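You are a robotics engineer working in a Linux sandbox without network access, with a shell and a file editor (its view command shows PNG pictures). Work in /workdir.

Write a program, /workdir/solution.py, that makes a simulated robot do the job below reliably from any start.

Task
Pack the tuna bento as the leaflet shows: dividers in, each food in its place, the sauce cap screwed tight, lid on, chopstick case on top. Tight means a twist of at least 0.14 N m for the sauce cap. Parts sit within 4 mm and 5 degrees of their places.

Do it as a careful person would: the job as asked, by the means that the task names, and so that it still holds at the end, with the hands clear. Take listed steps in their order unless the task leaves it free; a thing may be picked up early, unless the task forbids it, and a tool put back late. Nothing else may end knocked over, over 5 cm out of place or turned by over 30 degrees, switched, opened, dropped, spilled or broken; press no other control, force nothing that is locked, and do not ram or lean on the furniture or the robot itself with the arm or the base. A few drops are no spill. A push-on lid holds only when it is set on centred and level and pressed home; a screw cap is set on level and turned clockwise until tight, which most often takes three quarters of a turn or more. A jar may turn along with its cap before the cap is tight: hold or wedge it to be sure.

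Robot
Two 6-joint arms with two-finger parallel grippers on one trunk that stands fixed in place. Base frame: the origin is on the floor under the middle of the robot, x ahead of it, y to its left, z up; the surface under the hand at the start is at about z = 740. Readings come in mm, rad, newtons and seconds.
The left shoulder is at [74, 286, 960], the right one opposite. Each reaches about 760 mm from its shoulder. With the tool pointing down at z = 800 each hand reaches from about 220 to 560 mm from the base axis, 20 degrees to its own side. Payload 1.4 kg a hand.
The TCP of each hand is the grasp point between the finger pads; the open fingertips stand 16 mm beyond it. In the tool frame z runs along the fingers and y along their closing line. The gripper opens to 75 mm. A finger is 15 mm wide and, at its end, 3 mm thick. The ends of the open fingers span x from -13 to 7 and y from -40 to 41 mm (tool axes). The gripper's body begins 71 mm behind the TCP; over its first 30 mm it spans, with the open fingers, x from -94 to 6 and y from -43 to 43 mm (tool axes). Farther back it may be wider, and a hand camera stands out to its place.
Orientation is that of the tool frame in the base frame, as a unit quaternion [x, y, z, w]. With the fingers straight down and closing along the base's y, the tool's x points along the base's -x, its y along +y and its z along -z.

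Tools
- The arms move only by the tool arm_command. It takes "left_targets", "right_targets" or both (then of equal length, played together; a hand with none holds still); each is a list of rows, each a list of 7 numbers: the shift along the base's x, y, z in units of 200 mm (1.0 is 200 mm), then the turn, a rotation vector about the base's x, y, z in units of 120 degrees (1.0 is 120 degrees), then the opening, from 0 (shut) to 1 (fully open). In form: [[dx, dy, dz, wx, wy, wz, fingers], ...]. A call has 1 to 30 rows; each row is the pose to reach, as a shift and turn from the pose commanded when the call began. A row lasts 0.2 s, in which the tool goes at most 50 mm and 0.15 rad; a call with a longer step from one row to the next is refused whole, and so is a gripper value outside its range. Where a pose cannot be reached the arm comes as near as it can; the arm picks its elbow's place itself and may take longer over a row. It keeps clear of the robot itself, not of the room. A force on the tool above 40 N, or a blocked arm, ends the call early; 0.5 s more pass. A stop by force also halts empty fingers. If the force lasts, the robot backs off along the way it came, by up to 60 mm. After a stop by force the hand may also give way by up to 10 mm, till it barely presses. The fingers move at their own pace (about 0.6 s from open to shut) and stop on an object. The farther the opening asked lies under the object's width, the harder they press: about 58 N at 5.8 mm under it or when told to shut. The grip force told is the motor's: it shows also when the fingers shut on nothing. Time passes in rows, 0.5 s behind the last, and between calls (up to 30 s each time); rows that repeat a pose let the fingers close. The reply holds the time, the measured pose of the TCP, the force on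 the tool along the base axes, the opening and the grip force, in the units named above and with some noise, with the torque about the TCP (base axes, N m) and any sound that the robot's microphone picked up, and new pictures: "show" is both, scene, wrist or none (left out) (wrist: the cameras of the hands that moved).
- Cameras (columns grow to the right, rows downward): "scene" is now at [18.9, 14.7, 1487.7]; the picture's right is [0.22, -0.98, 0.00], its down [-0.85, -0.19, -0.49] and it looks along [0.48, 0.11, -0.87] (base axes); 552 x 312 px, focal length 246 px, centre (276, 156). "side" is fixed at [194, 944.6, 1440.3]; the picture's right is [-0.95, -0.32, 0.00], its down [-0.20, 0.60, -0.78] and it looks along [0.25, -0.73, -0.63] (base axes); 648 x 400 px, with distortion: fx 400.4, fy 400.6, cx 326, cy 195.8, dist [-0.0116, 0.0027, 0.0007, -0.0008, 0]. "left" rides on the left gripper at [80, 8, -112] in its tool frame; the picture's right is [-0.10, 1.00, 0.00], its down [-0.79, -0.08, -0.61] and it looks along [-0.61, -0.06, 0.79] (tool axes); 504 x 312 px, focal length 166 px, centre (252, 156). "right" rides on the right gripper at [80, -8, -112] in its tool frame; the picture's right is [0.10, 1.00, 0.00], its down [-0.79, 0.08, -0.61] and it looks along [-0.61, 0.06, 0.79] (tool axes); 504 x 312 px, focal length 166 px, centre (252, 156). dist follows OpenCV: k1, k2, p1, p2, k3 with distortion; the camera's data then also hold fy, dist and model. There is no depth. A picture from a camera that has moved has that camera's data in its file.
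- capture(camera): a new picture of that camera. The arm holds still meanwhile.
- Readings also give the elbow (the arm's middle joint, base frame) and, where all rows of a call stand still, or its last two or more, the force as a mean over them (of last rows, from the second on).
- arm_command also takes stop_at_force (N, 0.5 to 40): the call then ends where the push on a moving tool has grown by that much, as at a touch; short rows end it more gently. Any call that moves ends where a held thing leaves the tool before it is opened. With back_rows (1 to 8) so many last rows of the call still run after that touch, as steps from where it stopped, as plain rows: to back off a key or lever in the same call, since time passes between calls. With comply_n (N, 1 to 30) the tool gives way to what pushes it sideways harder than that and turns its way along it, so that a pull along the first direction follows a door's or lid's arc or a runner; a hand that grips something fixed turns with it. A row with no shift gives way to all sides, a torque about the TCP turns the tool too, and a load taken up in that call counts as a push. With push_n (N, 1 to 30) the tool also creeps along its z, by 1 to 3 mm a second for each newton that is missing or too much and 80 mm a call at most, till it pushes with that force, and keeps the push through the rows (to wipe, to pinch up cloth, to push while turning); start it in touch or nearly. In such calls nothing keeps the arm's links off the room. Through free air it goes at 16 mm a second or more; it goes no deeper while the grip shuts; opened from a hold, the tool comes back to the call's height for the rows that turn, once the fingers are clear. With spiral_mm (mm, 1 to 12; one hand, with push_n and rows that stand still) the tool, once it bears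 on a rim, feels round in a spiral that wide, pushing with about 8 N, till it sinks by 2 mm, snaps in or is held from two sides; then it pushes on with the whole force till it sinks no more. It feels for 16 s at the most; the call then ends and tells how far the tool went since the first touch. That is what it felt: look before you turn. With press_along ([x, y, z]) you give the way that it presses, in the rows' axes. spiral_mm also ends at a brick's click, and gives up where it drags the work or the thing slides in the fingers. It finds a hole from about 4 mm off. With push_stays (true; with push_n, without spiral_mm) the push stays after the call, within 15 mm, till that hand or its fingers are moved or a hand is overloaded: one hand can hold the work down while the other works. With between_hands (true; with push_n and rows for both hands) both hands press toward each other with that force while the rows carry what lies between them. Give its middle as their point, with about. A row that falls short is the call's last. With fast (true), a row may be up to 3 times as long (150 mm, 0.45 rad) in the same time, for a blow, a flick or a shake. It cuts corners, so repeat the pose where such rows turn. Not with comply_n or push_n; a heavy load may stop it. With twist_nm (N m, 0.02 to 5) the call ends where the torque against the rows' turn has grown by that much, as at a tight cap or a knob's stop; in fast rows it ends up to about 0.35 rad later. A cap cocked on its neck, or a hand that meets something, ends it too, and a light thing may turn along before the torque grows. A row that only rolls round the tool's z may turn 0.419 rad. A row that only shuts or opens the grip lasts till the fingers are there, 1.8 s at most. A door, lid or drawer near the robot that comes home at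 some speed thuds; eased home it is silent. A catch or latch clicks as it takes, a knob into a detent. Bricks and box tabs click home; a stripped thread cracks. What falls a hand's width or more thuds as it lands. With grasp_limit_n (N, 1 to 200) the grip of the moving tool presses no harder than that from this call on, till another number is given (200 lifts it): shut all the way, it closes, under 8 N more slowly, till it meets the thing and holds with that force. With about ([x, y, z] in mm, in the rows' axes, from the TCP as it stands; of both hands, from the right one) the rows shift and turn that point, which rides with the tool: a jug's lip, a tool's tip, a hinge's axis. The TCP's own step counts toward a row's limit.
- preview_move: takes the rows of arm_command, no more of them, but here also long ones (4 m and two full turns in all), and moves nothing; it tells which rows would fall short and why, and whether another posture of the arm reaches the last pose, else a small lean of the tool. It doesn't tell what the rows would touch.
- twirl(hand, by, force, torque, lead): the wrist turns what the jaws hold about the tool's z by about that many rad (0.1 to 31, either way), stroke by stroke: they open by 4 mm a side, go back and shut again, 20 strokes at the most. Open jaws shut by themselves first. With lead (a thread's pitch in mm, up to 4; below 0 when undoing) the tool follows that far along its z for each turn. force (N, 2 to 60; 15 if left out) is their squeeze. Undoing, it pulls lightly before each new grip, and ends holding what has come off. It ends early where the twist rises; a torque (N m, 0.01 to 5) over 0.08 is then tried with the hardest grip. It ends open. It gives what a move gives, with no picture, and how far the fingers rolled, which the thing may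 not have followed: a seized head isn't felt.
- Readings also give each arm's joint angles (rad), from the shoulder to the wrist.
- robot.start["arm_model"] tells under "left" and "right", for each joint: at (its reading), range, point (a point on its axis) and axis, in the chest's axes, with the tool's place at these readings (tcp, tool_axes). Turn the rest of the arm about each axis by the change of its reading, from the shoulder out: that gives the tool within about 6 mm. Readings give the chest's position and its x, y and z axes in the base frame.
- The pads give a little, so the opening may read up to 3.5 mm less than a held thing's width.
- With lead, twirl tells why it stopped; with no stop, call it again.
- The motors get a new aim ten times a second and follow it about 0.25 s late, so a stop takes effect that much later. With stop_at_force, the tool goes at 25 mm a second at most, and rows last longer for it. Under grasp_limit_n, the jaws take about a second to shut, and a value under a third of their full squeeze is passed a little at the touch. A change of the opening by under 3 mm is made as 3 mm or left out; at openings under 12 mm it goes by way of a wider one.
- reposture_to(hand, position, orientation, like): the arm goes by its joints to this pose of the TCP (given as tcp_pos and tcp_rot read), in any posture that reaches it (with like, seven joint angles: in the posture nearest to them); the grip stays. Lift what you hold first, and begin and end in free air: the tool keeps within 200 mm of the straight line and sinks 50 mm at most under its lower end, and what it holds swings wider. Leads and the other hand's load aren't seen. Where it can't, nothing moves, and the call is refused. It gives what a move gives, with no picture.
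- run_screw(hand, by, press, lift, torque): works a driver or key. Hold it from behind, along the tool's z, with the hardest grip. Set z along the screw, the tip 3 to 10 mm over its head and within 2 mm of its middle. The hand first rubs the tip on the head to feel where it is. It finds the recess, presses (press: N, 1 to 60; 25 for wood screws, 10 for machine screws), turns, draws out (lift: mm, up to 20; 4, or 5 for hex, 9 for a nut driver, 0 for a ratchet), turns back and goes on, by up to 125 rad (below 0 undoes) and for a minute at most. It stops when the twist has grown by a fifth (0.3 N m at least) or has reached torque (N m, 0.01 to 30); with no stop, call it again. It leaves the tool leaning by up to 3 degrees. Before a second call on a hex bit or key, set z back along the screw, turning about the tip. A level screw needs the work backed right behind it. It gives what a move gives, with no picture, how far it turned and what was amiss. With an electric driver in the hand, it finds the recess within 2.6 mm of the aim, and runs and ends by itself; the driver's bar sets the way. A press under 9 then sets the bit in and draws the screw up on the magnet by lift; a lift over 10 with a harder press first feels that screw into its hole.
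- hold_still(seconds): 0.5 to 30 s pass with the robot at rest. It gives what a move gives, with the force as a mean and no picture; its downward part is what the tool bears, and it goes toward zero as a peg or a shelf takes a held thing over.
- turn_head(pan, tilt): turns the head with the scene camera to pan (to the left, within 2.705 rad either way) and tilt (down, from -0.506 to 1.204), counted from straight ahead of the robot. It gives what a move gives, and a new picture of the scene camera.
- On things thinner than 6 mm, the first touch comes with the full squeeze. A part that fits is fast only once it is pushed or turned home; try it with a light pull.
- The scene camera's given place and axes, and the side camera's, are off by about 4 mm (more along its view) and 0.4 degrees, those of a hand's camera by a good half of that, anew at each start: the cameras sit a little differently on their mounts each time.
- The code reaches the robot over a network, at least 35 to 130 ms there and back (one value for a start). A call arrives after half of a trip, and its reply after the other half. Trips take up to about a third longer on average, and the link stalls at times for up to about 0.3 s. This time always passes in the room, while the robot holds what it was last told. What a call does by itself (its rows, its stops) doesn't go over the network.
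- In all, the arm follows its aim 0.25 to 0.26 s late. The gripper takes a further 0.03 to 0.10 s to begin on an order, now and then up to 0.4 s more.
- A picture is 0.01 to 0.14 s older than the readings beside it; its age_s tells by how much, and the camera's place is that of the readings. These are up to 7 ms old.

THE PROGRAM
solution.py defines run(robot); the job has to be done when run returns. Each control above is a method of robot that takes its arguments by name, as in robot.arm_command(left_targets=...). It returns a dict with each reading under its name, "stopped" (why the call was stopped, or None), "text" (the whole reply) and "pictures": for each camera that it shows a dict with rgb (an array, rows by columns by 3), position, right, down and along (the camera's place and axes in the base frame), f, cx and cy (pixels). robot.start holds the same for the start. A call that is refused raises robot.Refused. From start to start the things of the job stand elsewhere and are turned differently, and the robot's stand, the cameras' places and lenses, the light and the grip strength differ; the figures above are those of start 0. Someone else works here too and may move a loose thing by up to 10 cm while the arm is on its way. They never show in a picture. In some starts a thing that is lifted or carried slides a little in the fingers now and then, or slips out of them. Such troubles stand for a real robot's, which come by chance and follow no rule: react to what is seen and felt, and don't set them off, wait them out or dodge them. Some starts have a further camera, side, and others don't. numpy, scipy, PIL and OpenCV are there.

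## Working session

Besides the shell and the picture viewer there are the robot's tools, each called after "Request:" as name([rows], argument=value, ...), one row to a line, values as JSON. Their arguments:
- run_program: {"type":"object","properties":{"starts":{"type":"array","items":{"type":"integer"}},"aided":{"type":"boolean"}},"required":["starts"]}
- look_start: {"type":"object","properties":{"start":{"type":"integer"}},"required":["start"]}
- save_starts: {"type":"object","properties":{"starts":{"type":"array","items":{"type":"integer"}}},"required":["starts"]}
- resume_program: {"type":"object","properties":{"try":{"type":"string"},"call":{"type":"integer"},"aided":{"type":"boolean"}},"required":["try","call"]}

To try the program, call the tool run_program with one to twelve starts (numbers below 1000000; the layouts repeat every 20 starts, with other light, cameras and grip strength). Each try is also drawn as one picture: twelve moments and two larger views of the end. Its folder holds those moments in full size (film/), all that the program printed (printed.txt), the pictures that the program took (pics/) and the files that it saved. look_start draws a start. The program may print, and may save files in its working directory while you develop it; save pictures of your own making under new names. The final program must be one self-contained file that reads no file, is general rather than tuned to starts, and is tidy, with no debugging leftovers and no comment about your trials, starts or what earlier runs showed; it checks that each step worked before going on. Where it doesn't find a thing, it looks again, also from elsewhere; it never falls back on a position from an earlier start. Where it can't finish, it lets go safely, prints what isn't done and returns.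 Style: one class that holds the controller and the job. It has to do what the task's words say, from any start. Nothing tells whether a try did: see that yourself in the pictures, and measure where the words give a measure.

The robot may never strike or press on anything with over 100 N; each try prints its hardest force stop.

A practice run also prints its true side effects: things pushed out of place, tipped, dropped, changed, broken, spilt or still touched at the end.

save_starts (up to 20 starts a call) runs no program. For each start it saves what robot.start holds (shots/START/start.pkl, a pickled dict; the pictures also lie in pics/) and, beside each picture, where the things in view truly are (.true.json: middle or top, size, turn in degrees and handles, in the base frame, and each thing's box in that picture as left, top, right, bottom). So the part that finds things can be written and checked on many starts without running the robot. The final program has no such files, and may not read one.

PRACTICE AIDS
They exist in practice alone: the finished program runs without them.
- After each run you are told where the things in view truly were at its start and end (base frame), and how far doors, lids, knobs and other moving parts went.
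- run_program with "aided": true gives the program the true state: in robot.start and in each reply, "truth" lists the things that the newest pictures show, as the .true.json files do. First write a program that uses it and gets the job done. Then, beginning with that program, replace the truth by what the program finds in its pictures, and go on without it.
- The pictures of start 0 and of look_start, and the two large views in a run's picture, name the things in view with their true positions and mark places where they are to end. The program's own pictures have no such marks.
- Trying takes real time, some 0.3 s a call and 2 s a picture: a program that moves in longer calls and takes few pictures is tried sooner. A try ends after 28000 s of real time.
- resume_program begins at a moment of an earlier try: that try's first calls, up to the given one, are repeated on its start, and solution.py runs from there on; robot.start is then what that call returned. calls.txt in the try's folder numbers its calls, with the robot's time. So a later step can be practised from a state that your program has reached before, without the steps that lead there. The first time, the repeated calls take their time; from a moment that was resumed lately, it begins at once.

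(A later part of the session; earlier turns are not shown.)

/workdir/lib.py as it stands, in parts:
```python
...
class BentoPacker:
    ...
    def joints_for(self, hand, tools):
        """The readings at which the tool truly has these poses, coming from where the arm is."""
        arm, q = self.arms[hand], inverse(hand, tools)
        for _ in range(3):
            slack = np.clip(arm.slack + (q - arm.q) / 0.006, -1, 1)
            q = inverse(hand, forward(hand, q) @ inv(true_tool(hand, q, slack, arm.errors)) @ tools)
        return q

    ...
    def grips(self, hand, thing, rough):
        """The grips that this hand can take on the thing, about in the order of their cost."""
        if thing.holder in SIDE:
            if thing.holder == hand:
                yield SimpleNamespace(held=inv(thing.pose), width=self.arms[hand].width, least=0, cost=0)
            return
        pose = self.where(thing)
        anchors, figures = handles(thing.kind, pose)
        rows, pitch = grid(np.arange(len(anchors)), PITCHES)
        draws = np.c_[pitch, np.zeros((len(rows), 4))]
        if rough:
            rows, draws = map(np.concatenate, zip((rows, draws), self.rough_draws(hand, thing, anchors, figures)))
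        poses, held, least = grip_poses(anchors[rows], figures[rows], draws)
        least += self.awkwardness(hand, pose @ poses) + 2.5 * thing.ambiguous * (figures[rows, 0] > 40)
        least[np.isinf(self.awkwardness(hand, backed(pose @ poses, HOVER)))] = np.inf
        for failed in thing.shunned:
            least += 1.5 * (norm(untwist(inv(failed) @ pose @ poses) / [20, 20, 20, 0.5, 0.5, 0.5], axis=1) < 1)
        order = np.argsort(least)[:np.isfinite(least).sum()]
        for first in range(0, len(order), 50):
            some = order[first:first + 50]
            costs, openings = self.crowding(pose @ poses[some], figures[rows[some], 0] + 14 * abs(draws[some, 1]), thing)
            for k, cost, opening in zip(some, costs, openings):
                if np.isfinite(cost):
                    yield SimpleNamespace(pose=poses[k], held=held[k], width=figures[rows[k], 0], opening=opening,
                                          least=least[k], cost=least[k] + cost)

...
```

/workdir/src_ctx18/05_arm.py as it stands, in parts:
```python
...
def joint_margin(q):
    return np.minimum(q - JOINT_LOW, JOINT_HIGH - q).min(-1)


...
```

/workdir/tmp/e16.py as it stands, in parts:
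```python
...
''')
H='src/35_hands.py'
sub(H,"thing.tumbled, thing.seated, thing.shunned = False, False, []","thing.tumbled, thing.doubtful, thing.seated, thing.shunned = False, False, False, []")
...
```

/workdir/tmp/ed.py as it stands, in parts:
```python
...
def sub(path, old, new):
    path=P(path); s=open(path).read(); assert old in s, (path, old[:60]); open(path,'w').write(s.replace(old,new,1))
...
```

```bash
cd /workdir && cat src/30_plan.py && cat src/20_class.py
```

```text
    # ------------------------------------------------------------ keeping clear

    def solids(self, without=(), floor=True, room=True):
        solids = self.fixtures + self.floors * floor if room else []
        for thing in self.known(without):
            if thing.holder not in SIDE and not (thing.holder == 'box' and self.box in without):
                pose, shape = self.where(thing), thing.shape
                corner = 0 if shape.period else shape.half[0]
                solids += [(pose @ shift(*middle), half, corner) for middle, half in [*shape.boxes, *shape.panes]]
        return solids

    def clearance(self, tools, balls, without=(), floor=True):
        return (distances(carry(tools, balls[:, :3]), self.solids(without, floor)) - balls[:, 3]).min(-1)

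    def held(self, hand):
        return next((thing for thing in self.things if thing.holder == hand), None)

    def bulk(self, hand, opening):
        """Balls for the hand with what it holds."""
        thing, balls = self.held(hand), hand_points(opening, 8)
        if thing is None:
            balls = np.r_[balls, hand_points(opening / 3, 12)[:-len(BODY_POINTS)]]
        else:
            load = carry(thing.pose, corner_points(thing.shape))
            balls = np.r_[balls, np.c_[load, np.full(len(load), 12 * (thing is self.box))]]
        return balls

    def rough_joints(self, hand, tools):
        errors = self.arms[hand].errors
        return inverse(hand, tools) - errors[:6] - errors[6:12] * [0, 10, 5, 1, 0, 0]

    def awkwardness(self, hand, tools):
        """How near these poses are to the ends of the arm's reach; infinite beyond them."""
        q = self.rough_joints(hand, tools)
        margin = joint_margin(q)
        return np.where(margin > 0.07, (0.3 - margin).clip(0) * 4 + stretch(q), np.inf)

    def route(self, hand, goal, balls, margin):
        """Joint angles to pass on the way to these, so that the hand keeps clear; None if there are none."""
        arm = self.arms[hand]
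        ends = np.array([arm.goal, goal])
        tools = true_tool(hand, ends, 0, arm.errors)
        room = np.minimum(self.clearance(tools, balls), margin)
        inward = unit([60, 300 * SIDE[hand]] - tools[:, :2, 3])
        ways = [ends]
        for rise, pull in sorted(zip(*grid([0, 20, 45, 75, 110, 160, 220], [0, 40, 100, 170])), key=sum):
            raised = shift(*(pull * inward).T, tools[:, 2, 3].max() + rise - tools[:, 2, 3]) @ tools
            above = np.clip(self.joints_for(hand, raised), JOINT_LOW + 0.05, JOINT_HIGH - 0.05)
            ways.append(np.r_[ends[:1], above, ends[1:]])
        for way in ways:
            path = np.vstack([np.linspace(a, b, int((abs(b - a) * JOINT_LEVER).sum() / 15) + 2)
                              for a, b in zip(way, way[1:])])
            gone = np.r_[0, np.cumsum(norm(np.diff(path, axis=0) * JOINT_LEVER, axis=1))]
            needed = np.minimum(np.minimum(room[0] + 0.15 * gone, room[1] + 0.15 * (gone[-1] - gone)), margin) - 2
            if (self.clearance(true_tool(hand, path, 0, arm.errors), balls) > needed).all():
                return way[1:]
        return None

    def travel(self, hand, goal, opening=None):
        """Takes the arm to these joint angles through free air."""
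        arm = self.arms[hand]
        for _ in range(3):
            if arm.command is None:
                self.regain_command(hand)
            width = arm.width if self.held(hand) else max(arm.width, opening or 0)
            way = self.route(hand, goal, self.bulk(hand, width), arm.margin)
            if way is None:
                return False
            pace, opening = (0.6, None) if self.held(hand) else (1.0, opening)
            if self.follow(hand, self.sweep(hand, way, pace), opening):
                return True
        return False

    def slide(self, hand, tool, speed=60, rest=2, **options):
        """Moves the tool straight to this pose, at about so many mm a second."""
        arm = self.arms[hand]
        if arm.command is None:
            self.regain_command(hand)
        path = self.joints_for(hand, straight(true_tool(hand, arm.goal, arm.slack, arm.errors), tool, speed / 5))
        if joint_margin(path[-1]) < -0.01:
            return None
        return self.follow(hand, np.clip(path, JOINT_LOW, JOINT_HIGH), rest=rest, **options)

    def park(self, hand):
        if abs(self.arms[hand].q - PARKED[hand]).max() > 0.1:
            self.travel(hand, PARKED[hand], 75)

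    def use(self, hand):
        """Gets the other arm out of this one's way, unless it is handing a divider over."""
        for other in SIDE:
            if other != hand and not (other == 'right' and self.held(other) in self.dividers):
                self.park(other)

    # ------------------------------------------------------------ choosing views

    def outlooks(self, hand, points, heights, count=9000):
        """Random poses in reach near these points, and which points each one's camera sees beside the fingers."""
        draw = lambda low, high: self.rng.uniform(low, high, count)
        x, y, _ = points[self.rng.integers(len(points), size=count)].T
        reach = heights[1] - BOARD_Z
        tools = (shift(x + draw(-reach - 60, reach / 2), y + draw(-reach - 60, reach + 60), draw(*heights))
                 @ turn(2, draw(-np.pi, np.pi)) @ turn(0, draw(-0.4, 0.4)) @ turn(1, draw(-0.7, 0.5)) @ FLIP)
        tools = tools[self.awkwardness(hand, tools) < 1]
        return tools, in_sight(hand, tools, points)

    def calibrate(self, hand, count=7):
        """Learns the arm's errors from views of the box's rim in postures that differ much.

        If the views disagree, an early one has misled the filter, and it begins anew.
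        """
        self.use(hand)
        arm, visited, misses, start = self.arms[hand], [self.arms[hand].q], 0, self.snapshot()
        for _ in range(4 * count):
            if misses > 1 and len(visited) < 6:
                self.restore(*start)
                visited, misses, arm.margin = visited[:1], 0, 45
            rim = carry(self.box.pose, corner_points(self.box.shape, 60))
            tools, shows = self.outlooks(hand, rim[rim[:, 2] > self.box.pose[2, 3]], (850, 1000), 14000)
            best = np.argsort(-shows.mean(1), kind='stable')[:150]
            best = best[self.clearance(tools[best], self.bulk(hand, 75)) > arm.margin]
            share = shows[best].mean(1)
            q = self.joints_for(hand, tools[best[share >= min(0.75, 0.9 * share.max(initial=0))]])
            novelty = norm((q[:, None] - np.array(visited)) * [2, 1.5, 1.5, 2, 2, 0.6], axis=2).min(1)
            goal = q[np.argmax(novelty - 0.2 * abs(q - arm.q).max(1))]
            if self.travel(hand, goal, 75):
                view = self.picture(hand)
                misses += 1
                if self.observe(view, self.box):
                    visited, misses = visited + [goal], misses - 1
                    arm.margin = max(15, 45 - 8 * (len(visited) - 1))
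                    steep = unit((self.camera(view) - self.dividers[0].pose)[:3, 3])[2] > 0.6
                    if len(visited) > 4 and steep and self.shown(view, self.dividers[0]) > 0.7:
                        self.observe(view, self.dividers[0])
            if len(visited) > count:
                return
        raise RuntimeError(f'the {hand} hand does not see the box where it is expected')

# ---------------------------------------------------------------- the controller and the job

KINDS = (['box', 'lid', 'case', 'long divider'] + ['short divider'] * 2 + ['tuna'] * 3 + ['omelette'] * 2
         + ['rice ball'] * 2 + ['ginger cup', 'bean cup'] + ['roll'] * 2 + ['pot', 'cap'])
PARKED = {'left': np.array([1.25, -0.15, 1.5, 1.4, 0, 0]), 'right': np.array([-0.15, -0.4, 1.3, 1.4, 0, 0])}
JOINT_LEVER = np.array([400, 450, 450, 250, 180, 120])
# How far a joint may jump as it breaks loose, backward and forward.
JOINT_JOLT = np.array([[2, 9, 5, 4, 2.5, 2.5], [2, 5, 5, 4, 2.5, 2.5]]) / 1e3
JOINT_CHOICES = np.c_[tuple(grid(*[[0, 1]] * 6))][1:]


class BentoPacker:
    def __init__(self, robot):
        self.robot = robot
        self.rng = np.random.default_rng(0)
        self.arms = {hand: SimpleNamespace(q=None, goal=None, command=None, slack=np.zeros(6), errors=ERROR_MEAN.copy(),
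                                           width=75.0, squeeze=0, opening=75.0, margin=45, hold=0, sliding=None, lifted=None,
                                           gaps=[], pace=1.0, rows=np.arange(36) + 36 * k)
                     for k, hand in enumerate(SIDE)}
        self.things = [SimpleNamespace(number=k, kind=kind, shape=SHAPES[kind], pose=None, holder=None, origin=None,
                                       place=None, seated=False, doubtful=False, tumbled=False, ambiguous=False,
                                       ignored=False, heading=np.zeros(3), shunned=[], tries=0, misses=0,
                                       rows=np.arange(6) + 72 + 6 * k)
                       for k, kind in enumerate(KINDS)]
        self.box, self.lid, self.case, *self.dividers = self.things[:6]
        self.pot, self.cap = self.things[-2:]
        self.cov = np.diag(np.r_[ERROR_SPREAD, ERROR_SPREAD, np.zeros(6 * len(KINDS))]**2)
        self.gains, self.blurs, self.fixtures, self.floors, self.board, self.leaflet = {}, {}, [], [], None, None
        self.front, self.examined, self.packed, self.box_cost = np.eye(4), None, [], np.inf
        self.capping = self.tight = False
        self.take_readings(robot.start)

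    # ------------------------------------------------------------ moving the arms

    def take_readings(self, reply):
        for hand, arm in self.arms.items():
            angles, side = reply[hand + '_joint angles'], SIDE[hand]
            tool = forward(hand, [-side * angles[0], angles[1], angles[3], angles[4],
                                  side * (angles[5] - np.pi / 2), side * angles[6]])
            tool[:3, 3] = reply[hand + '_tcp_pos']
            self.joints_moved(arm, inverse(hand, tool))
            arm.width, arm.squeeze = reply[hand + '_width'], reply[hand + '_grip_force']
        return reply

    def joints_moved(self, arm, q):
        """Follows the joints' play; the wandering part of the errors is forgotten with the way covered."""
        if arm.q is not None:
            moved = np.sign(q - arm.q) * np.maximum(abs(q - arm.q) - 0.0015, 0)
            arm.slack = np.clip(arm.slack + moved / 0.003, -1, 1)
            kept, rows = np.exp(-norm(moved) / 0.6 - 0.2 * np.minimum(abs(moved) / 0.01, 1)), arm.rows[WANDER]
            arm.errors[WANDER] *= kept
            self.cov[rows] *= kept[:, None]
            self.cov[:, rows] *= kept
            self.cov[rows, rows] += (1 - kept**2) * ERROR_SPREAD[WANDER]**2
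        arm.q = q
        if arm.command is None:
            arm.goal = q

    def tool(self, hand):
        arm = self.arms[hand]
        return true_tool(hand, arm.q, arm.slack, arm.errors)

    def joints_for(self, hand, tools):
        """The readings at which the tool truly has these poses, coming from where the arm is."""
        arm, q = self.arms[hand], inverse(hand, tools)
        for _ in range(3):
            slack = np.clip(arm.slack + (q - arm.q) / 0.006, -1, 1)
            q = inverse(hand, forward(hand, q) @ inv(true_tool(hand, q, slack, arm.errors)) @ tools)
        return q

    def regain_command(self, hand):
        """Rows count from the commanded pose, which is unknown at the start and after a stop: set it anew."""
        arm = self.arms[hand]
        q = np.clip(arm.q, JOINT_LOW, JOINT_HIGH)
        tool = forward(hand, q - JOINT_SINK)
        arm.command, arm.goal = q, q
        try:
            self.take_readings(self.robot.reposture_to(hand=hand, position=tool[:3, 3].tolist(),
                                                       orientation=Rotation.from_matrix(tool[:3, :3]).as_quat().tolist()))
        except self.robot.Refused:
            arm.command = arm.q + JOINT_SINK

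    def play(self, hand, commands, opening=None, **options):
        """Runs the arm through these joint commands; returns the last reply, or None if it was stopped."""
        arm = self.arms[hand]
        if arm.command is None:
            self.regain_command(hand)
        arm.opening = arm.opening if opening is None else float(np.clip(opening, 0, 75))
        dense = [arm.command]
        for q in commands:
            step = untwist(inv(forward(hand, dense[-1])) @ forward(hand, q))
            count = int(max(norm(step[:3]) / 44, norm(step[3:]) / 0.135, abs(q - dense[-1]).max() / 0.15)) + 1
            dense += list(np.linspace(dense[-1], q, count + 1)[1:])
        for first in range(1, len(dense), 30):
            start, tools = (forward(hand, q - JOINT_SINK) for q in (arm.command, dense[first:first + 30]))
            rows = np.c_[(tools - start)[:, :3, 3] / 200, untwist(tools @ inv(start))[:, 3:] / (120 * DEG),
                         np.full(len(tools), arm.opening / 75)]
            reply = self.take_readings(self.robot.arm_command(**{hand + '_targets': rows.tolist()}, **options))
            arm.command = dense[first + len(tools) - 1]
            if reply['stopped'] or 'push_n' in options or any('out of reach' in key for key in reply):
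                for each in self.arms.values():
                    each.command, each.goal = None, each.q
                reply = None
                break
        self.check_hold(hand)
        return reply

    def check_hold(self, hand):
        arm, thing = self.arms[hand], self.held(hand)
        slack = lambda: thing.kind in TENDER and arm.squeeze < 0.35
        if thing is not None and slack():
            self.take_readings(self.robot.hold_still(seconds=0.5))
        if thing is not None and (slack() or arm.width < arm.hold):
            pose = self.where(thing)
            self.assume(thing, shift(z=BOARD_Z + thing.shape.half[2] - pose[2, 3]) @ pose, np.eye(6))
            thing.doubtful = thing.tumbled = True
            raise RuntimeError(f'the {thing.kind} slipped out of the fingers')

    def follow(self, hand, path, opening=None, rest=2, **options):
        """Follows a path of readings, each joint led by as much as friction holds it back."""
        arm = self.arms[hand]
        if arm.command is None:
            self.regain_command(hand)
        path = np.vstack([arm.goal, path])
        lag = friction_lag(hand, path)
        lead, commands = np.clip((arm.command - arm.goal) / lag[0], -1, 1), []
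        for k in range(1, len(path)):
            lead = np.clip(lead + (path[k] - path[k - 1]) / 0.004, -1, 1)
            commands.append(path[k] + lead * lag[k])
        arm.goal = path[-1]
        return self.play(hand, commands + commands[-1:] * rest, opening, **options)

    def sweep(self, hand, way, pace):
        """A path by the joints through these angles, which slows down towards each of them."""
        path = [self.arms[hand].goal]
        for goal in way:
            start = path[-1]
            step = untwist(inv(forward(hand, start)) @ forward(hand, goal))
            count = max(norm(step[:3]) / 34, norm(step[3:]) / 0.11, abs(goal - start).max() / 0.11) / pace
            if count > 0.05:
                share = np.r_[np.linspace(0, 1 - 0.4 / max(count, 1), int(count) + 2)[1:], 1]
                path += list(start + share[:, None] * (goal - start))
        return path[1:] + path[-1:]

    def miss(self, hand, target):
        return untwist(inv(self.tool(hand)) @ target)

    def settle(self, hand, target, tolerance, tries=6):
        """Works the tool up to this pose against the joints' friction, moving as few joints as will do.
        An outstretched arm swings past its aim, and is then given smaller steps."""
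        arm, tolerance = self.arms[hand], np.array(tolerance)
        for _ in range(tries):
            miss = self.miss(hand, target) / tolerance
            if arm.command is None or abs(miss).max() < 1:
                break
            slopes = (untwist(inv(forward(hand, arm.q)) @ forward(hand, arm.q + 1e-5 * np.eye(6))) / tolerance).T * 1e5
            some = slopes * JOINT_CHOICES[:, None]
            ways = np.linalg.solve(np.swapaxes(some, 1, 2) @ some + 400 * np.eye(6), (miss @ some)[..., None])[..., 0]
            jolt = (JOINT_CHOICES * (norm(slopes, axis=0) * JOINT_JOLT[(ways > 0) * 1, np.arange(6)])**2).sum(1)
            way = arm.pace * ways[np.argmin(((ways @ slopes.T - miss)**2).sum(1) + 0.4 * jolt)]
            sign, lag = np.sign(way), friction_lag(hand, arm.q) * (0.7 + 0.3 * arm.pace)
            lead = np.clip(sign * (arm.command - arm.q) + np.maximum(0.002, 0.6 * abs(way)),
                           lag + arm.errors[12:18] * (1 - sign * arm.slack) + abs(way), 1.4 * lag + 0.012 + abs(way))
            self.play(hand, [np.where(sign, arm.q + sign * lead, arm.command)] * 3)
            before, after = (miss * tolerance)[:3], self.miss(hand, target)[:3]
            swung = norm(before) > 3.5 and after @ before < -0.6 * before @ before
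            arm.pace = np.clip(arm.pace * (0.45 if swung else 1.25), 0.2, 1)
        self.relax(hand)

    def relax(self, hand):
        """Takes the strain off joints that stick far behind their command, lest they jump later."""
        arm = self.arms[hand]
        lag = friction_lag(hand, arm.q)
        if arm.command is not None and (abs(arm.command - arm.q) > 1.15 * lag).any():
            self.play(hand, [np.clip(arm.command, arm.q - 0.7 * lag, arm.q + 0.7 * lag)])
        arm.goal = arm.q
```

```bash
cd /workdir && cat harness.py && cat exp/j1.py && cat src/90_run.py && cat tmp/ed.py
```

```text
# ======== dev harness
import sys, pickle, time, traceback
np.set_printoptions(precision=1, suppress=True, linewidth=170)
NAME={'closed box':'box','bento box':'box','seared tuna slice':'tuna','omelette slice':'omelette','cucumber roll':'roll','bento lid':'lid'}
U=np.array([1,1,1,1/DEG,1/DEG,1/DEG])
def tpose(t): return shift(*t['centre'])@turn(2,t['yaw']*DEG)
class Tap:
    def __init__(s,robot): s._r=robot; s.start=robot.start; s.Refused=robot.Refused; s.n=0; s.t=robot.start.get('t',0); s.last=dict(robot.start); s.f=open('calls.pkl','wb'); s.packer=None; MOCK or pickle.dump((0,'start',{},{k:v for k,v in robot.start.items() if k not in('pictures',)}),s.f)
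    drop=None
    def dropped(s,kw):
        h,at,kind=s.drop; s.drop=None; rows=kw[h+'_targets']; k=min(max(int((at-s.t)/.2),0),27); w=min((s.last[h+'_width']+12)/75,1)
        s._r.arm_command(**{h+'_targets':rows[:k]+[rows[min(k+j,len(rows)-1)][:6]+[w] for j in range(3)]}); s.n+=1
        r=dict(s._r.arm_command(**{h+'_targets':[[0]*7]*5},show='both')); r['stopped']='forced drop'
        print(f'[{s.n}] FORCED DROP',kind,h,r[h+'_tcp_pos'],[(t['centre'],t['yaw'],t['tilt']) for t in r.get('truth',[]) if NAME.get(t['name'],t['name'])==kind]); return r
    def __getattr__(s,name):
        def call(**kw):
            s.n+=1
            try: r=s.dropped(kw) if name=='arm_command' and s.drop and s.drop[0]+'_targets' in kw and not {'push_n','twist_nm'}&set(kw) and s.t+.2*len(kw[s.drop[0]+'_targets'])>s.drop[1] else getattr(s._r,name)(**kw)
            except s.Refused as e: print(f'[{s.n}] REFUSED',name,str(e)[:200]); raise
            s.last.update({k:v for k,v in r.items() if k!='pictures'}); s.t=r.get('t',s.t); s.pics=r.get('pictures')
            odd={k:v for k,v in r.items() if 'out of reach' in k or 'sound' in k or 'hear' in k or (k=='stopped' and v)}
            if 'push_n' in kw: odd=r['text'].split('chest')[-1][-400:]
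            if odd: print(f'[{s.n}] t={s.t}',name,str(odd)[:400])
            pickle.dump((s.n,name,kw,{k:v for k,v in r.items() if k not in('pictures','truth')}),s.f); s.f.flush()
            return r
        return call
class Dev(BentoPacker):
    def __init__(s,robot):
        s.obs=open('obs.pkl','wb'); s.quiet=False; s.t0=time.time(); super().__init__(Tap(robot))
    def say(s,*a): print(f'[{s.robot.n}] t={s.robot.t:.0f}',*a)
    def truth(s,kind): return [t for t in s.robot.last.get('truth',[]) if NAME.get(t['name'],t['name'])==kind]
    def of(s,kind): return [t for t in s.things if t.kind==kind]
    def from_truth(s):
        for kind in set(KINDS):
            for th,t in zip(s.of(kind),sorted(s.truth(kind),key=lambda t:-t['centre'][0])):
                P=tpose(t); flat=t['tilt']==0; s.assume(th,P,s.spread(th,P,4,.6 if flat else 3,.005 if flat else .03 if t['tilt']<5 else .3,.03))
        s.set_room(shift(*s.of('long divider')[0].pose[:3,3]))
    def view_of(s,camera,picture):
        v=super().view_of(camera,picture); v.n=s.robot.n; v.camera=camera; v.width=s.arms[camera].width if camera in s.arms else 0; v.gains=np.median(s.gains.get(camera,[np.ones(3)])[-9:],0); return v
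    def observe(s,view,thing,*a,**k):
        rows=np.r_[:78,thing.rows]; M0,J=s.expect(view,thing); cov=J@s.cov[np.ix_(rows,rows)]@J.T; blocks=s.blocks(s.camera(view),[thing])
        ok=super().observe(view,thing,*a,**k); M1,_=s.expect(view,thing)
        pickle.dump(dict(n=view.n,hand=view.hand,width=view.width,gains=view.gains,kind=thing.kind,held=thing.holder,stats=s.stats[:2],M0=M0,M1=M1,cov=cov,ok=ok,blocks=blocks,cam=s.camera(view)),s.obs); s.obs.flush()
        if not(s.quiet and ok): s.say(' see',thing.kind,thing.holder or '',untwist(inv(M0)@M1)*U if ok else 'FAILED %.2f %.2f'%s.stats[:2])
        return ok
    def layout(s):
        T=pickle.load(open('/workdir/tmp/truths.pkl','rb')); box=lambda L:np.array([t['centre'] for t in L if t['name']=='bento box'][0])
        return min(range(20),key=lambda n:norm(box(T[n])-box(s.robot.start['truth'])))
    def force(s,hand='left'): return np.array(s.robot.last.get(hand+'_mean force',s.robot.last[hand+'_ft_force']))
    def save(s,name):
        pickle.dump({k:v for k,v in vars(s).items() if k not in('robot','obs','t0')},open(name+'.state','wb')); s.say('state saved',name); open(name+'.stamp','w').write(repr((s.robot.t,list(s.robot.last['left_tcp_pos']))))
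    def load(s,path):
        d=pickle.load(open(path,'rb')); new=s.things; vars(s).update(d)
        for a in s.arms.values(): vars(a).setdefault('gaps',[]); vars(a).setdefault('pace',1.); vars(a).setdefault('squeeze',0)
        for t,n in zip(s.things,new): v={**vars(n),**vars(t)}; vars(t).clear(); vars(t).update(v); t.shape=SHAPES[t.kind]
    def hold_pot(s):
        s.fingers('right',0,grasp_limit_n=30); s.say(' HOLD POT',s.arms['right'].width); return super().hold_pot()
    def drag_box(s): s.say('DRAG',s.where(s.box)[:3,3],s.box_cost,s.box_costs(s.where(s.box)[None])); super().drag_box(); s.say(' dragged',s.where(s.box)[:3,3],s.box_cost)
    def take(s,th,way):
        if th.holder!=way.hand:
            g=way.grip; T=s.where(th)@g.pose; a=untwist(inv(g.pose)@g.held)[3:]/DEG
            s.say('PICK',th.kind,way.hand,s.where(th)[:3,3],'tilt %.0f tool tilt %.0f askew %.0f open %.0f/%.0f cost %.1f/%.1f'%(tilt_of(s.where(th))/DEG,tilt_of(T@FLIP)/DEG,norm(a),g.opening,g.width,getattr(g,'cost',0),getattr(way,'cost',0)),*(('->',way.goal[:3,3],'yaw %.0f tilt %.0f'%(yaw_of(way.goal)/DEG,tilt_of(way.goal)/DEG)) if hasattr(way,'goal') else ()))
        return super().take(th,way)
    def raise_fallen(s,th): s.say('FALLEN',th.kind,th.holder,s.where(th)[:3,3],s.where(th)[:3,1],s.where(th)[:3,2],s.where(s.box)[:3,3]); return super().raise_fallen(th)
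    def true_off(s,th):
        T=s.truth(th.kind); B=s.truth('box')
        if not T or not B or th.place is None: return ''
        B=tpose(B[0]); B=B@turn(2,np.pi*(B[:3,0]@s.where(s.box)[:3,0]<0)); t=min(T,key=lambda t:norm(t['centre']-(B@th.place)[:3,3])); d=inv(th.place)@inv(B)@tpose(t)
        return 'true %s yaw %.0f tilt %.0f'%(d[:3,3].round(0),wrap(yaw_of(d),np.pi)/DEG*bool(th.shape.period),t['tilt'])
    def inspect(s,things):
        for th in things:
            super().inspect([th]); d=inv(th.place)@th.pose
            s.say('SITS' if s.sits(th) else 'OFF',th.kind,d[:3,3],'yaw %.1f tilt %.1f'%(wrap(yaw_of(d),np.pi)/DEG*bool(th.shape.period),tilt_of(d)/DEG),'doubt'*bool(th.doubtful),s.true_off(th))
    def grasp(s,h,th,g):
        m=s.miss(h,s.where(th)@g.pose)*U
        try: super().grasp(h,th,g); s.robot.drop=VICTIM(s,h,th)
        finally: s.say(' grasp miss',m,'width',s.arms[h].width,'force',s.robot.last.get(h+'_grip_force'))
    def release(s,h,goal,holder,sw):
        th=s.held(h); s.robot.drop=None
        if holder: s.say(' release',untwist(inv(s.frame(holder)@goal)@s.where(th))*U,'width',s.arms[h].width,s.true_off(th))
        return super().release(h,goal,holder,sw)
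    def gauge(s,b,g,w): s.say(' GAUGE',b.kind,'%.1f'%(s.arms[b.holder].width+.25*s.arms[b.holder].squeeze),g.width,[t['tilt'] for t in sorted(s.truth(b.kind),key=lambda t:norm(t['centre']-s.where(b)[:3,3]))[:1]]); super().gauge(b,g,w)
    def offsets(s,th,goal):
        h=super().offsets(th,goal); s.say(' height %.1f'%h[:,2].max(),untwist(inv(s.where(s.box)@goal)@s.where(th))*U,s.force()); return h
    def back_off(s):
        s.setbacks=getattr(s,'setbacks',0)+1; s.say('setback',s.setbacks)
        if s.setbacks>LIMIT: raise KeyError('too many setbacks')
        super().back_off()
    def table_views(s,count):
        s.sweeps=getattr(s,'sweeps',0)+1; s.say('table views')
        if s.sweeps>LIMIT+1: raise KeyError('too many sweeps')
        return super().table_views(count)
    def look_for(s,th,p,r):
        s.merits=[]; n=s.robot.n; ok=super().look_for(th,p,r); s.say(' look for',th.kind,p[:3,3],r,'from',n,'%.2f'%ok,'' if th.pose is None else 'tilt %.0f'%(tilt_of(s.where(th))/DEG)); return ok
    def sees_pot(s,goal):
        ok=super().sees_pot(goal); s.say(' SEES POT',ok,s.pot.pose[:3,3],'%.2f %.2f'%s.stats[:2]); return ok
    def turn_down(s,arc):
        th=s.held('left'); rel=lambda:(inv(s.where(s.box))@s.where(th))[:3,3]-arc[0,:3,3]; old=s.approach; out=[rel()]
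        def approach(*a): old(*a); out.append(rel()); out.append('F%.0f'%s.force()[2])
        s.approach=approach
        try: super().turn_down(arc)
        finally: del s.approach; s.say(' TURN',th.kind,len(arc),*out)
    def noted(s,thing,each,found):
        if not s.quiet: s.say(' noted',thing.kind,each.pose[:3,3],'tilt %.0f share %.2f outline %.2f merit %.0f'%(tilt_of(each.pose)/DEG,each.share,each.outline,each.merit))
    def error(s,th):
        T=[t for t in s.robot.last.get('truth',[]) if NAME.get(t['name'],t['name'])==th.kind] or [t for t in s.robot.start.get('truth',[]) if NAME.get(t['name'],t['name'])==th.kind]
        if th.pose is None: return th.kind+' MISSING'
        if not T: return ''
        P=s.where(th); t=min(T,key=lambda t:norm(t['centre']-P[:3,3])); d=P[:3,3]-t['centre']; tl=tilt_of(P)/DEG; dy=abs(wrap(yaw_of(P)-t['yaw']*DEG,np.pi))/DEG*bool(th.shape.period)
        return f"{th.kind} off {norm(d[:2]):.0f} dz {d[2]:.0f} tilt {tl:.0f}/{t['tilt']:.0f} yaw {dy:.0f}" if norm(d[:2])>20 or abs(tl-t['tilt'])>8 or(dy>8 and tl<45) else ''
MOCK=False; LIMIT=9
def VICTIM(s,h,th): return None
def phases(s):
    def pack(*kinds): return lambda:[s.pack(k) for k in kinds]
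    return dict(survey=s.survey,box=lambda:s.attempt('box',s.place_box),dividers=pack('long divider','short divider'),fan=lambda:s.attempt('fan',s.face_fan),
        tuna=pack('tuna'),omelette=pack('omelette'),rice=pack('rice ball'),cups=pack('ginger cup','bean cup'),rolls=pack('roll'),pot=pack('pot'),
        cap=lambda:s.attempt('cap',s.seal_pot),check=lambda:s.attempt('check',s.check_over),lid=pack('lid'),case=pack('case'))
def go(s,*names):
    for name in names or phases(s):
        s.say('=====',name); s.setbacks=s.sweeps=0; phases(s)[name](); s.save(name); s.done=name
def resume(s):
    import glob
    for f in sorted(glob.glob('/workdir/runs/*/*.stamp'))[::-1]:
        t,p=eval(open(f).read())
        if s.robot.start['t']>0 and abs(t-s.robot.start['t'])<.35 and norm(np.subtract(p,s.robot.start['left_tcp_pos']))<2:
            s.load(f[:-5]+'state'); s.quiet=True; s.say('loaded',f); N=list(phases(s)); name=f.split('/')[-1][:-6]
            return N[N.index(name)+1:] if name in N else N
    return list(phases(s))
def run(robot):
    import contextlib
    s=Dev(robot); s.done=''; err=''
    with open('log.txt','w',buffering=1) as f, contextlib.redirect_stdout(sys.stdout if MOCK else f):
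        try: experiment(s)
        except Exception: print(traceback.format_exc()); err=traceback.format_exc().splitlines()[-1]
    s.say('done',s.done,err,'real',round(time.time()-s.t0),'cpu',round(time.process_time()))
def experiment(s):
    s.quiet=True; go(s,*resume(s))


def run(robot):
    BentoPacker(robot).work()
import os; os.chdir('/workdir')
P=lambda p: p if '/' in p or p.endswith('.py') else f'src/{p}.py'
def sub(path, old, new):
    path=P(path); s=open(path).read(); assert old in s, (path, old[:60]); open(path,'w').write(s.replace(old,new,1))
def between(path, a, b, new):
    path=P(path); s=open(path).read(); i=s.index(a); j=s.index(b,i) if b else len(s); open(path,'w').write(s[:i]+new+s[j:])
```

```bash
cd /workdir && cat > tmp/e1.py <<'E'
from ed import *
sub('35_hands', """ + 14 * abs(draws[some, 1]), thing)
""", """ + 14 * abs(draws[some, 1]), thing)
            costs[joint_margin(self.joints_for(hand, pose @ poses[some])) < 0.01] = np.inf
""")
E
(cd tmp && python e1.py) && ./build.sh exp/j1.py && cat src/05_arm.py | sed -n 1,106p && cat mock.py | head -60
```

```text
# ---------------------------------------------------------------- the arm

SIDE = {'left': 1, 'right': -1}
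JOINT_LOW = np.array([-2.0, -1.3, 0.45, -1.47, -1.4, -1.99])
JOINT_HIGH = np.array([2.0, 1.9, 2.9, 1.49, 1.4, 1.99])
JOINT_SINK = np.array([0, 5, 3.5, 0, 0, 0]) / 1e3
FLIP = np.diag([-1.0, 1, -1, 1])
CAMERA_MOUNT = {'left': twist([79.5, 8.0, -111.5, -0.4964, -0.5476, 1.6019]),
                'right': twist([79.5, -7.7, -112.0, -0.5334, -0.4840, 1.4158])}


def links(hand, q):
    """Poses of shoulder, elbow, pitch joint, wrist and tool."""
    q = np.moveaxis(np.asarray(q), -1, 0)
    shoulder = shift(60, 300 * SIDE[hand], 960) @ turn(2, q[0]) @ shift(20)
    elbow = shoulder @ turn(1, q[1]) @ shift(z=264)
    pitch = elbow @ turn(1, q[2] - np.pi / 2) @ shift(245, 0, 60)
    wrist = pitch @ turn(1, q[3] - np.pi / 2) @ shift(z=-74)
    tool = wrist @ turn(0, q[4]) @ turn(2, q[5]) @ FLIP @ shift(44, 0, 166.3)
    return shoulder, elbow, pitch, wrist, tool


def forward(hand, q):
    return links(hand, q)[-1]


def inverse(hand, tool):
    """Joint angles for a tool pose; one that is too far gives an elbow angle below its range."""
    wrist = shift(-60, -300 * SIDE[hand], -960) @ tool @ shift(-44, 0, -166.3) @ FLIP
    pan = np.arctan2(wrist[..., 1, 3], wrist[..., 0, 3])
    m = turn(2, -pan) @ wrist
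    pitch = np.arctan2(m[..., 0, 2], m[..., 2, 2])
    out, up = m[..., 0, 3] - 20 + 74 * np.sin(pitch), m[..., 2, 3] + 74 * np.cos(pitch)
    span, upper, fore = np.hypot(out, up), 264.0, np.hypot(245, 60)
    lift = np.arctan2(out, up) - np.arccos(np.clip((upper**2 + span**2 - fore**2) / (2 * upper * span), -1, 1))
    bend = np.arccos(np.clip((span**2 - upper**2 - fore**2) / (2 * upper * fore), -1, 1)) + np.arctan2(60, 245)
    return np.stack([pan, lift, bend, pitch + np.pi - lift - bend, -np.arcsin(np.clip(m[..., 1, 2], -1, 1)),
                     np.arctan2(m[..., 1, 0], m[..., 1, 1])], -1)


def joint_margin(q):
    return np.minimum(q - JOINT_LOW, JOINT_HIGH - q).min(-1)


def stretch(q):
    """The cost of a nearly straight elbow, which lets the arm shake."""
    return np.interp(q[..., 2], [0.52, 0.6, 0.68, 0.9], [8, 2.2, 0.6, 0])


def gravity_load(hand, q):
    """Torque of the arm's own weight on each joint, N m."""
    shoulder, elbow, pitch, _, tool = links(hand, q)
    base = inv(shoulder)
    elbow, pitch, gripper = base @ elbow, base @ pitch, base @ tool @ shift(-34, 0, -116)
    at_pitch = 0.0108 * (gripper - pitch)[..., 0, 3]
    at_elbow = at_pitch + 0.02 * (pitch - elbow)[..., 0, 3]
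    none = 0 * at_pitch
    return np.stack([none, at_elbow + 0.032 * elbow[..., 0, 3], at_elbow, at_pitch,
                     -0.0108 * gripper[..., 1, 3], none], -1)


def friction_lag(hand, q):
    """How far each joint comes to rest behind its command."""
    return (np.array([6.5, 6, 7.5, 12.5, 13.5, 12.7]) + np.array([0, 2, 1.3, 0, 0, 0]) * abs(gravity_load(hand, q))) / 1e3


# An arm's errors, six numbers each: joint offset, sag per N m, play, wander, camera mount, arm base.
ERROR_MEAN = DEG * np.array([[0] * 6, [0, 0.03, 0, 0.4, 0.05, 0], [0.16, 0.07, 0.04, 0.04, 0.09, 0.08],
                             [0] * 6, [0] * 6, [0] * 6]).ravel()
ERROR_SPREAD = np.r_[DEG * np.array([1.2, 1.8, 1.8, 2.8, 2.2, 2.5, 0, 0.08, 0.15, 0.3, 0.4, 0]),
                     DEG * np.array([0.05] * 6 + [0.1, 0.12, 0.14, 0.2, 0.2, 0.2]),
                     [1.6, 1.3, 2.0], [0.25 * DEG] * 3, [2.5, 2.5, 2.0], [0.35 * DEG] * 3]
WANDER = slice(18, 24)


def true_tool(hand, q, slack, errors):
    """The tool's pose at these readings; slack tells at which end of its play each joint stands."""
    offset, sag, play, wander, _, base = np.moveaxis(errors.reshape(errors.shape[:-1] + (6, 6)), -2, 0)
    load = gravity_load(hand, q)
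    droop = sag * load + np.array([0, 0, 0, 0.08, 0.08, 0]) * DEG * np.tanh(load / 0.08)
    foot = shift(60, 300 * SIDE[hand], 900)
    return foot @ twist(base) @ inv(foot) @ forward(hand, q + offset + droop - play * slack + wander)


def true_mount(hand, errors):
    return CAMERA_MOUNT[hand] @ twist(errors[..., 24:30])


def finger_points(opening, step, hull=True):
    """Points on the edges of both fingers, in the tool's frame.  They look hollowed, but touch like their hull."""
    height = np.r_[np.arange(0, 48, step), 48, 60, 73, 87]
    front = np.interp(height, *([0, 87], [-8, -78]) if hull else ([0, 8, 16, 29, 43, 87], [-8, -11, -14, -22, -35, -78]))
    thick = np.interp(height, *([0, 87], [3, 20]) if hull else ([0, 12, 43, 87], [3, 3.7, 10, 21]))
    rear, half = np.interp(height, [0, 8, 16], [4, 6, 7]), opening / 2 + 0 * height
    lines = [(front, half), (front, half + (thick if hull else 3)), ((front + rear) / 2, half + thick),
             (rear, half + thick), (rear, half)]
    one = np.vstack([np.c_[x, y, 16 - height] for x, y in lines])
    return np.stack([one, one * [1, -1, 1]])


BODY_POINTS = np.vstack([np.c_[tuple(grid(np.linspace(-94, 6, 6), np.linspace(-46, 46, 5), [-71, -101]))],
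                         np.c_[tuple(grid([-84, -44, -4], [-40, 0, 40], [-140, -180, -220]))],
                         np.c_[tuple(grid([30, 55, 75], [-22, 0, 22], [-104, -150]))],
                         [(x, y, z) for x, z in ((92, -105), (104, -120), (104, -150)) for y in (-22, 0, 22)]])


"""kinematic mock: python mock.py START...  (runs solution.py with vision stubbed)"""
import os,sys,pickle,json,time; os.environ['OMP_NUM_THREADS']=os.environ['OPENBLAS_NUM_THREADS']='1'
sys.path.insert(0,'/workdir'); os.makedirs('/workdir/tmp/mock',exist_ok=True); os.chdir('/workdir/tmp/mock')
import solution as S; from solution import *
class Mock:
    class Refused(Exception): pass
    def __init__(s,n):
        s.start=pickle.load(open(f'/workdir/shots/{n}/start.pkl','rb')); s.t=0; s.n=n
        s.start['truth']=pickle.load(open('/workdir/tmp/truths.pkl','rb'))[n]
        p=S.BentoPacker(SimpleNamespace(start=s.start)); s.cmd={h:a.q.copy() for h,a in p.arms.items()}; s.q={h:q.copy() for h,q in s.cmd.items()}; s.w={h:75. for h in SIDE}; s.want=0
    def reply(s):
        r=dict(t=s.t,stopped=None,pictures={},text='')
        for h,q in s.q.items():
            k=SIDE[h]; r[h+'_joint angles']=[-k*q[0],q[1],0,q[2],q[3],k*q[4]+np.pi/2,k*q[5]]; r[h+'_tcp_pos']=forward(h,q)[:3,3]; r[h+'_width']=s.w[h]; r[h+'_ft_force']=[0,0,0]; r[h+'_grip_force']=0; r[h+'_torque']=[0,0,0]
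        return r
    def reposture_to(s,hand,position,orientation):
        T=shift(*position); T[:3,:3]=Rotation.from_quat(orientation).as_matrix(); s.cmd[hand]=inverse(hand,T); s.t+=.8; return s.reply()
    def arm_command(s,**kw):
        for h in SIDE:
            rows=np.array(kw.get(h+'_targets',[]))
            if len(rows):
                T0=forward(h,s.cmd[h]); prev=T0; s.t+=.2*len(rows)+.6
                for r in rows:
                    T=twist(np.r_[0,0,0,r[3:6]*120*DEG])@T0; T[:3,3]=T0[:3,3]+r[:3]*200; d=untwist(inv(prev)@T); prev=T
                    assert norm(d[:3])<=50 and norm(d[3:])<=.15,d
                    q=s.cmd[h]=inverse(h,T); q=q+JOINT_SINK; lag=friction_lag(h,q); s.q[h]=np.clip(s.q[h],q-lag,q+lag)
                    assert joint_margin(q)>-.03,('out of reach',h,q)
                s.w[h]=r[6]*75 or s.want
        return s.reply()
    def capture(s,camera): s.t+=.3; return dict(pictures={camera:None})
    def turn_head(s,**k): return s.reply()
    def twirl(s,**k): return s.reply()
    def hold_still(s,**k): return s.reply()
S.MOCK=True
S.Dev.view_of=lambda s,c,p:SimpleNamespace(hand=c,q=s.arms[c].q,slack=s.arms[c].slack,n=0)
S.Dev.observe=lambda s,v,t,*a,**k:True
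S.Dev.shown=lambda s,v,t:0
S.centre_on=lambda v,sh,p:(p,1); S.swivel=lambda v,p:0
def look_for(s,thing,*a): thing.doubtful=False; return True
S.Dev.look_for=look_for
_f=S.Dev.face_fan
S.Dev.face_fan=lambda s:True
S.lengthwise=lambda *a:0
S.Dev.hold_pot=lambda s:True
_p=S.Dev.pack
def pack(s,kind):
    if kind==os.environ.get('PUSH'): s.box.pose=shift(85,-35)@s.box.pose@turn(2,.65)
    if os.environ.get('FLAT') and kind=='long divider':
        r=np.random.default_rng(s.robot._r.n); th=s.dividers[0]; th.pose=shift(r.uniform(18,25),r.uniform(-10,10),-14.5)@th.pose@turn(2,r.uniform(-.1,.1))@turn(0,np.pi/2*r.choice([-1,1])); th.pose=shift(z=7.5)@th.pose@turn(0,.52*r.choice([-1,1]))
    if os.environ.get('FLAT') and kind=='short divider':
        r=np.random.default_rng(s.robot._r.n); th=s.dividers[1]; th.pose=shift(r.uniform(10,25),r.uniform(-10,10),-6)@th.pose@turn(2,r.uniform(-.1,.1))@turn(0,np.pi/2*r.choice([-1,1]))
    _p(s,kind)
S.Dev.pack=pack
S.Dev.twist_tight=lambda s,t:True
_g=S.Dev.grasp
def grasp(s,hand,thing,grip): s.robot._r.want=27.5 if getattr(thing,'lies',0) and grip.width<40 else min(grip.width,37 if 'closed' in thing.kind else 99); return _g(s,hand,thing,grip)
S.Dev.grasp=grasp
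_sp=S.Dev.sees_pot
def sees_pot(s,g): s.nsp=getattr(s,'nsp',0)+1; _sp(s,g); return s.nsp%2==1
S.Dev.sees_pot=sees_pot
```

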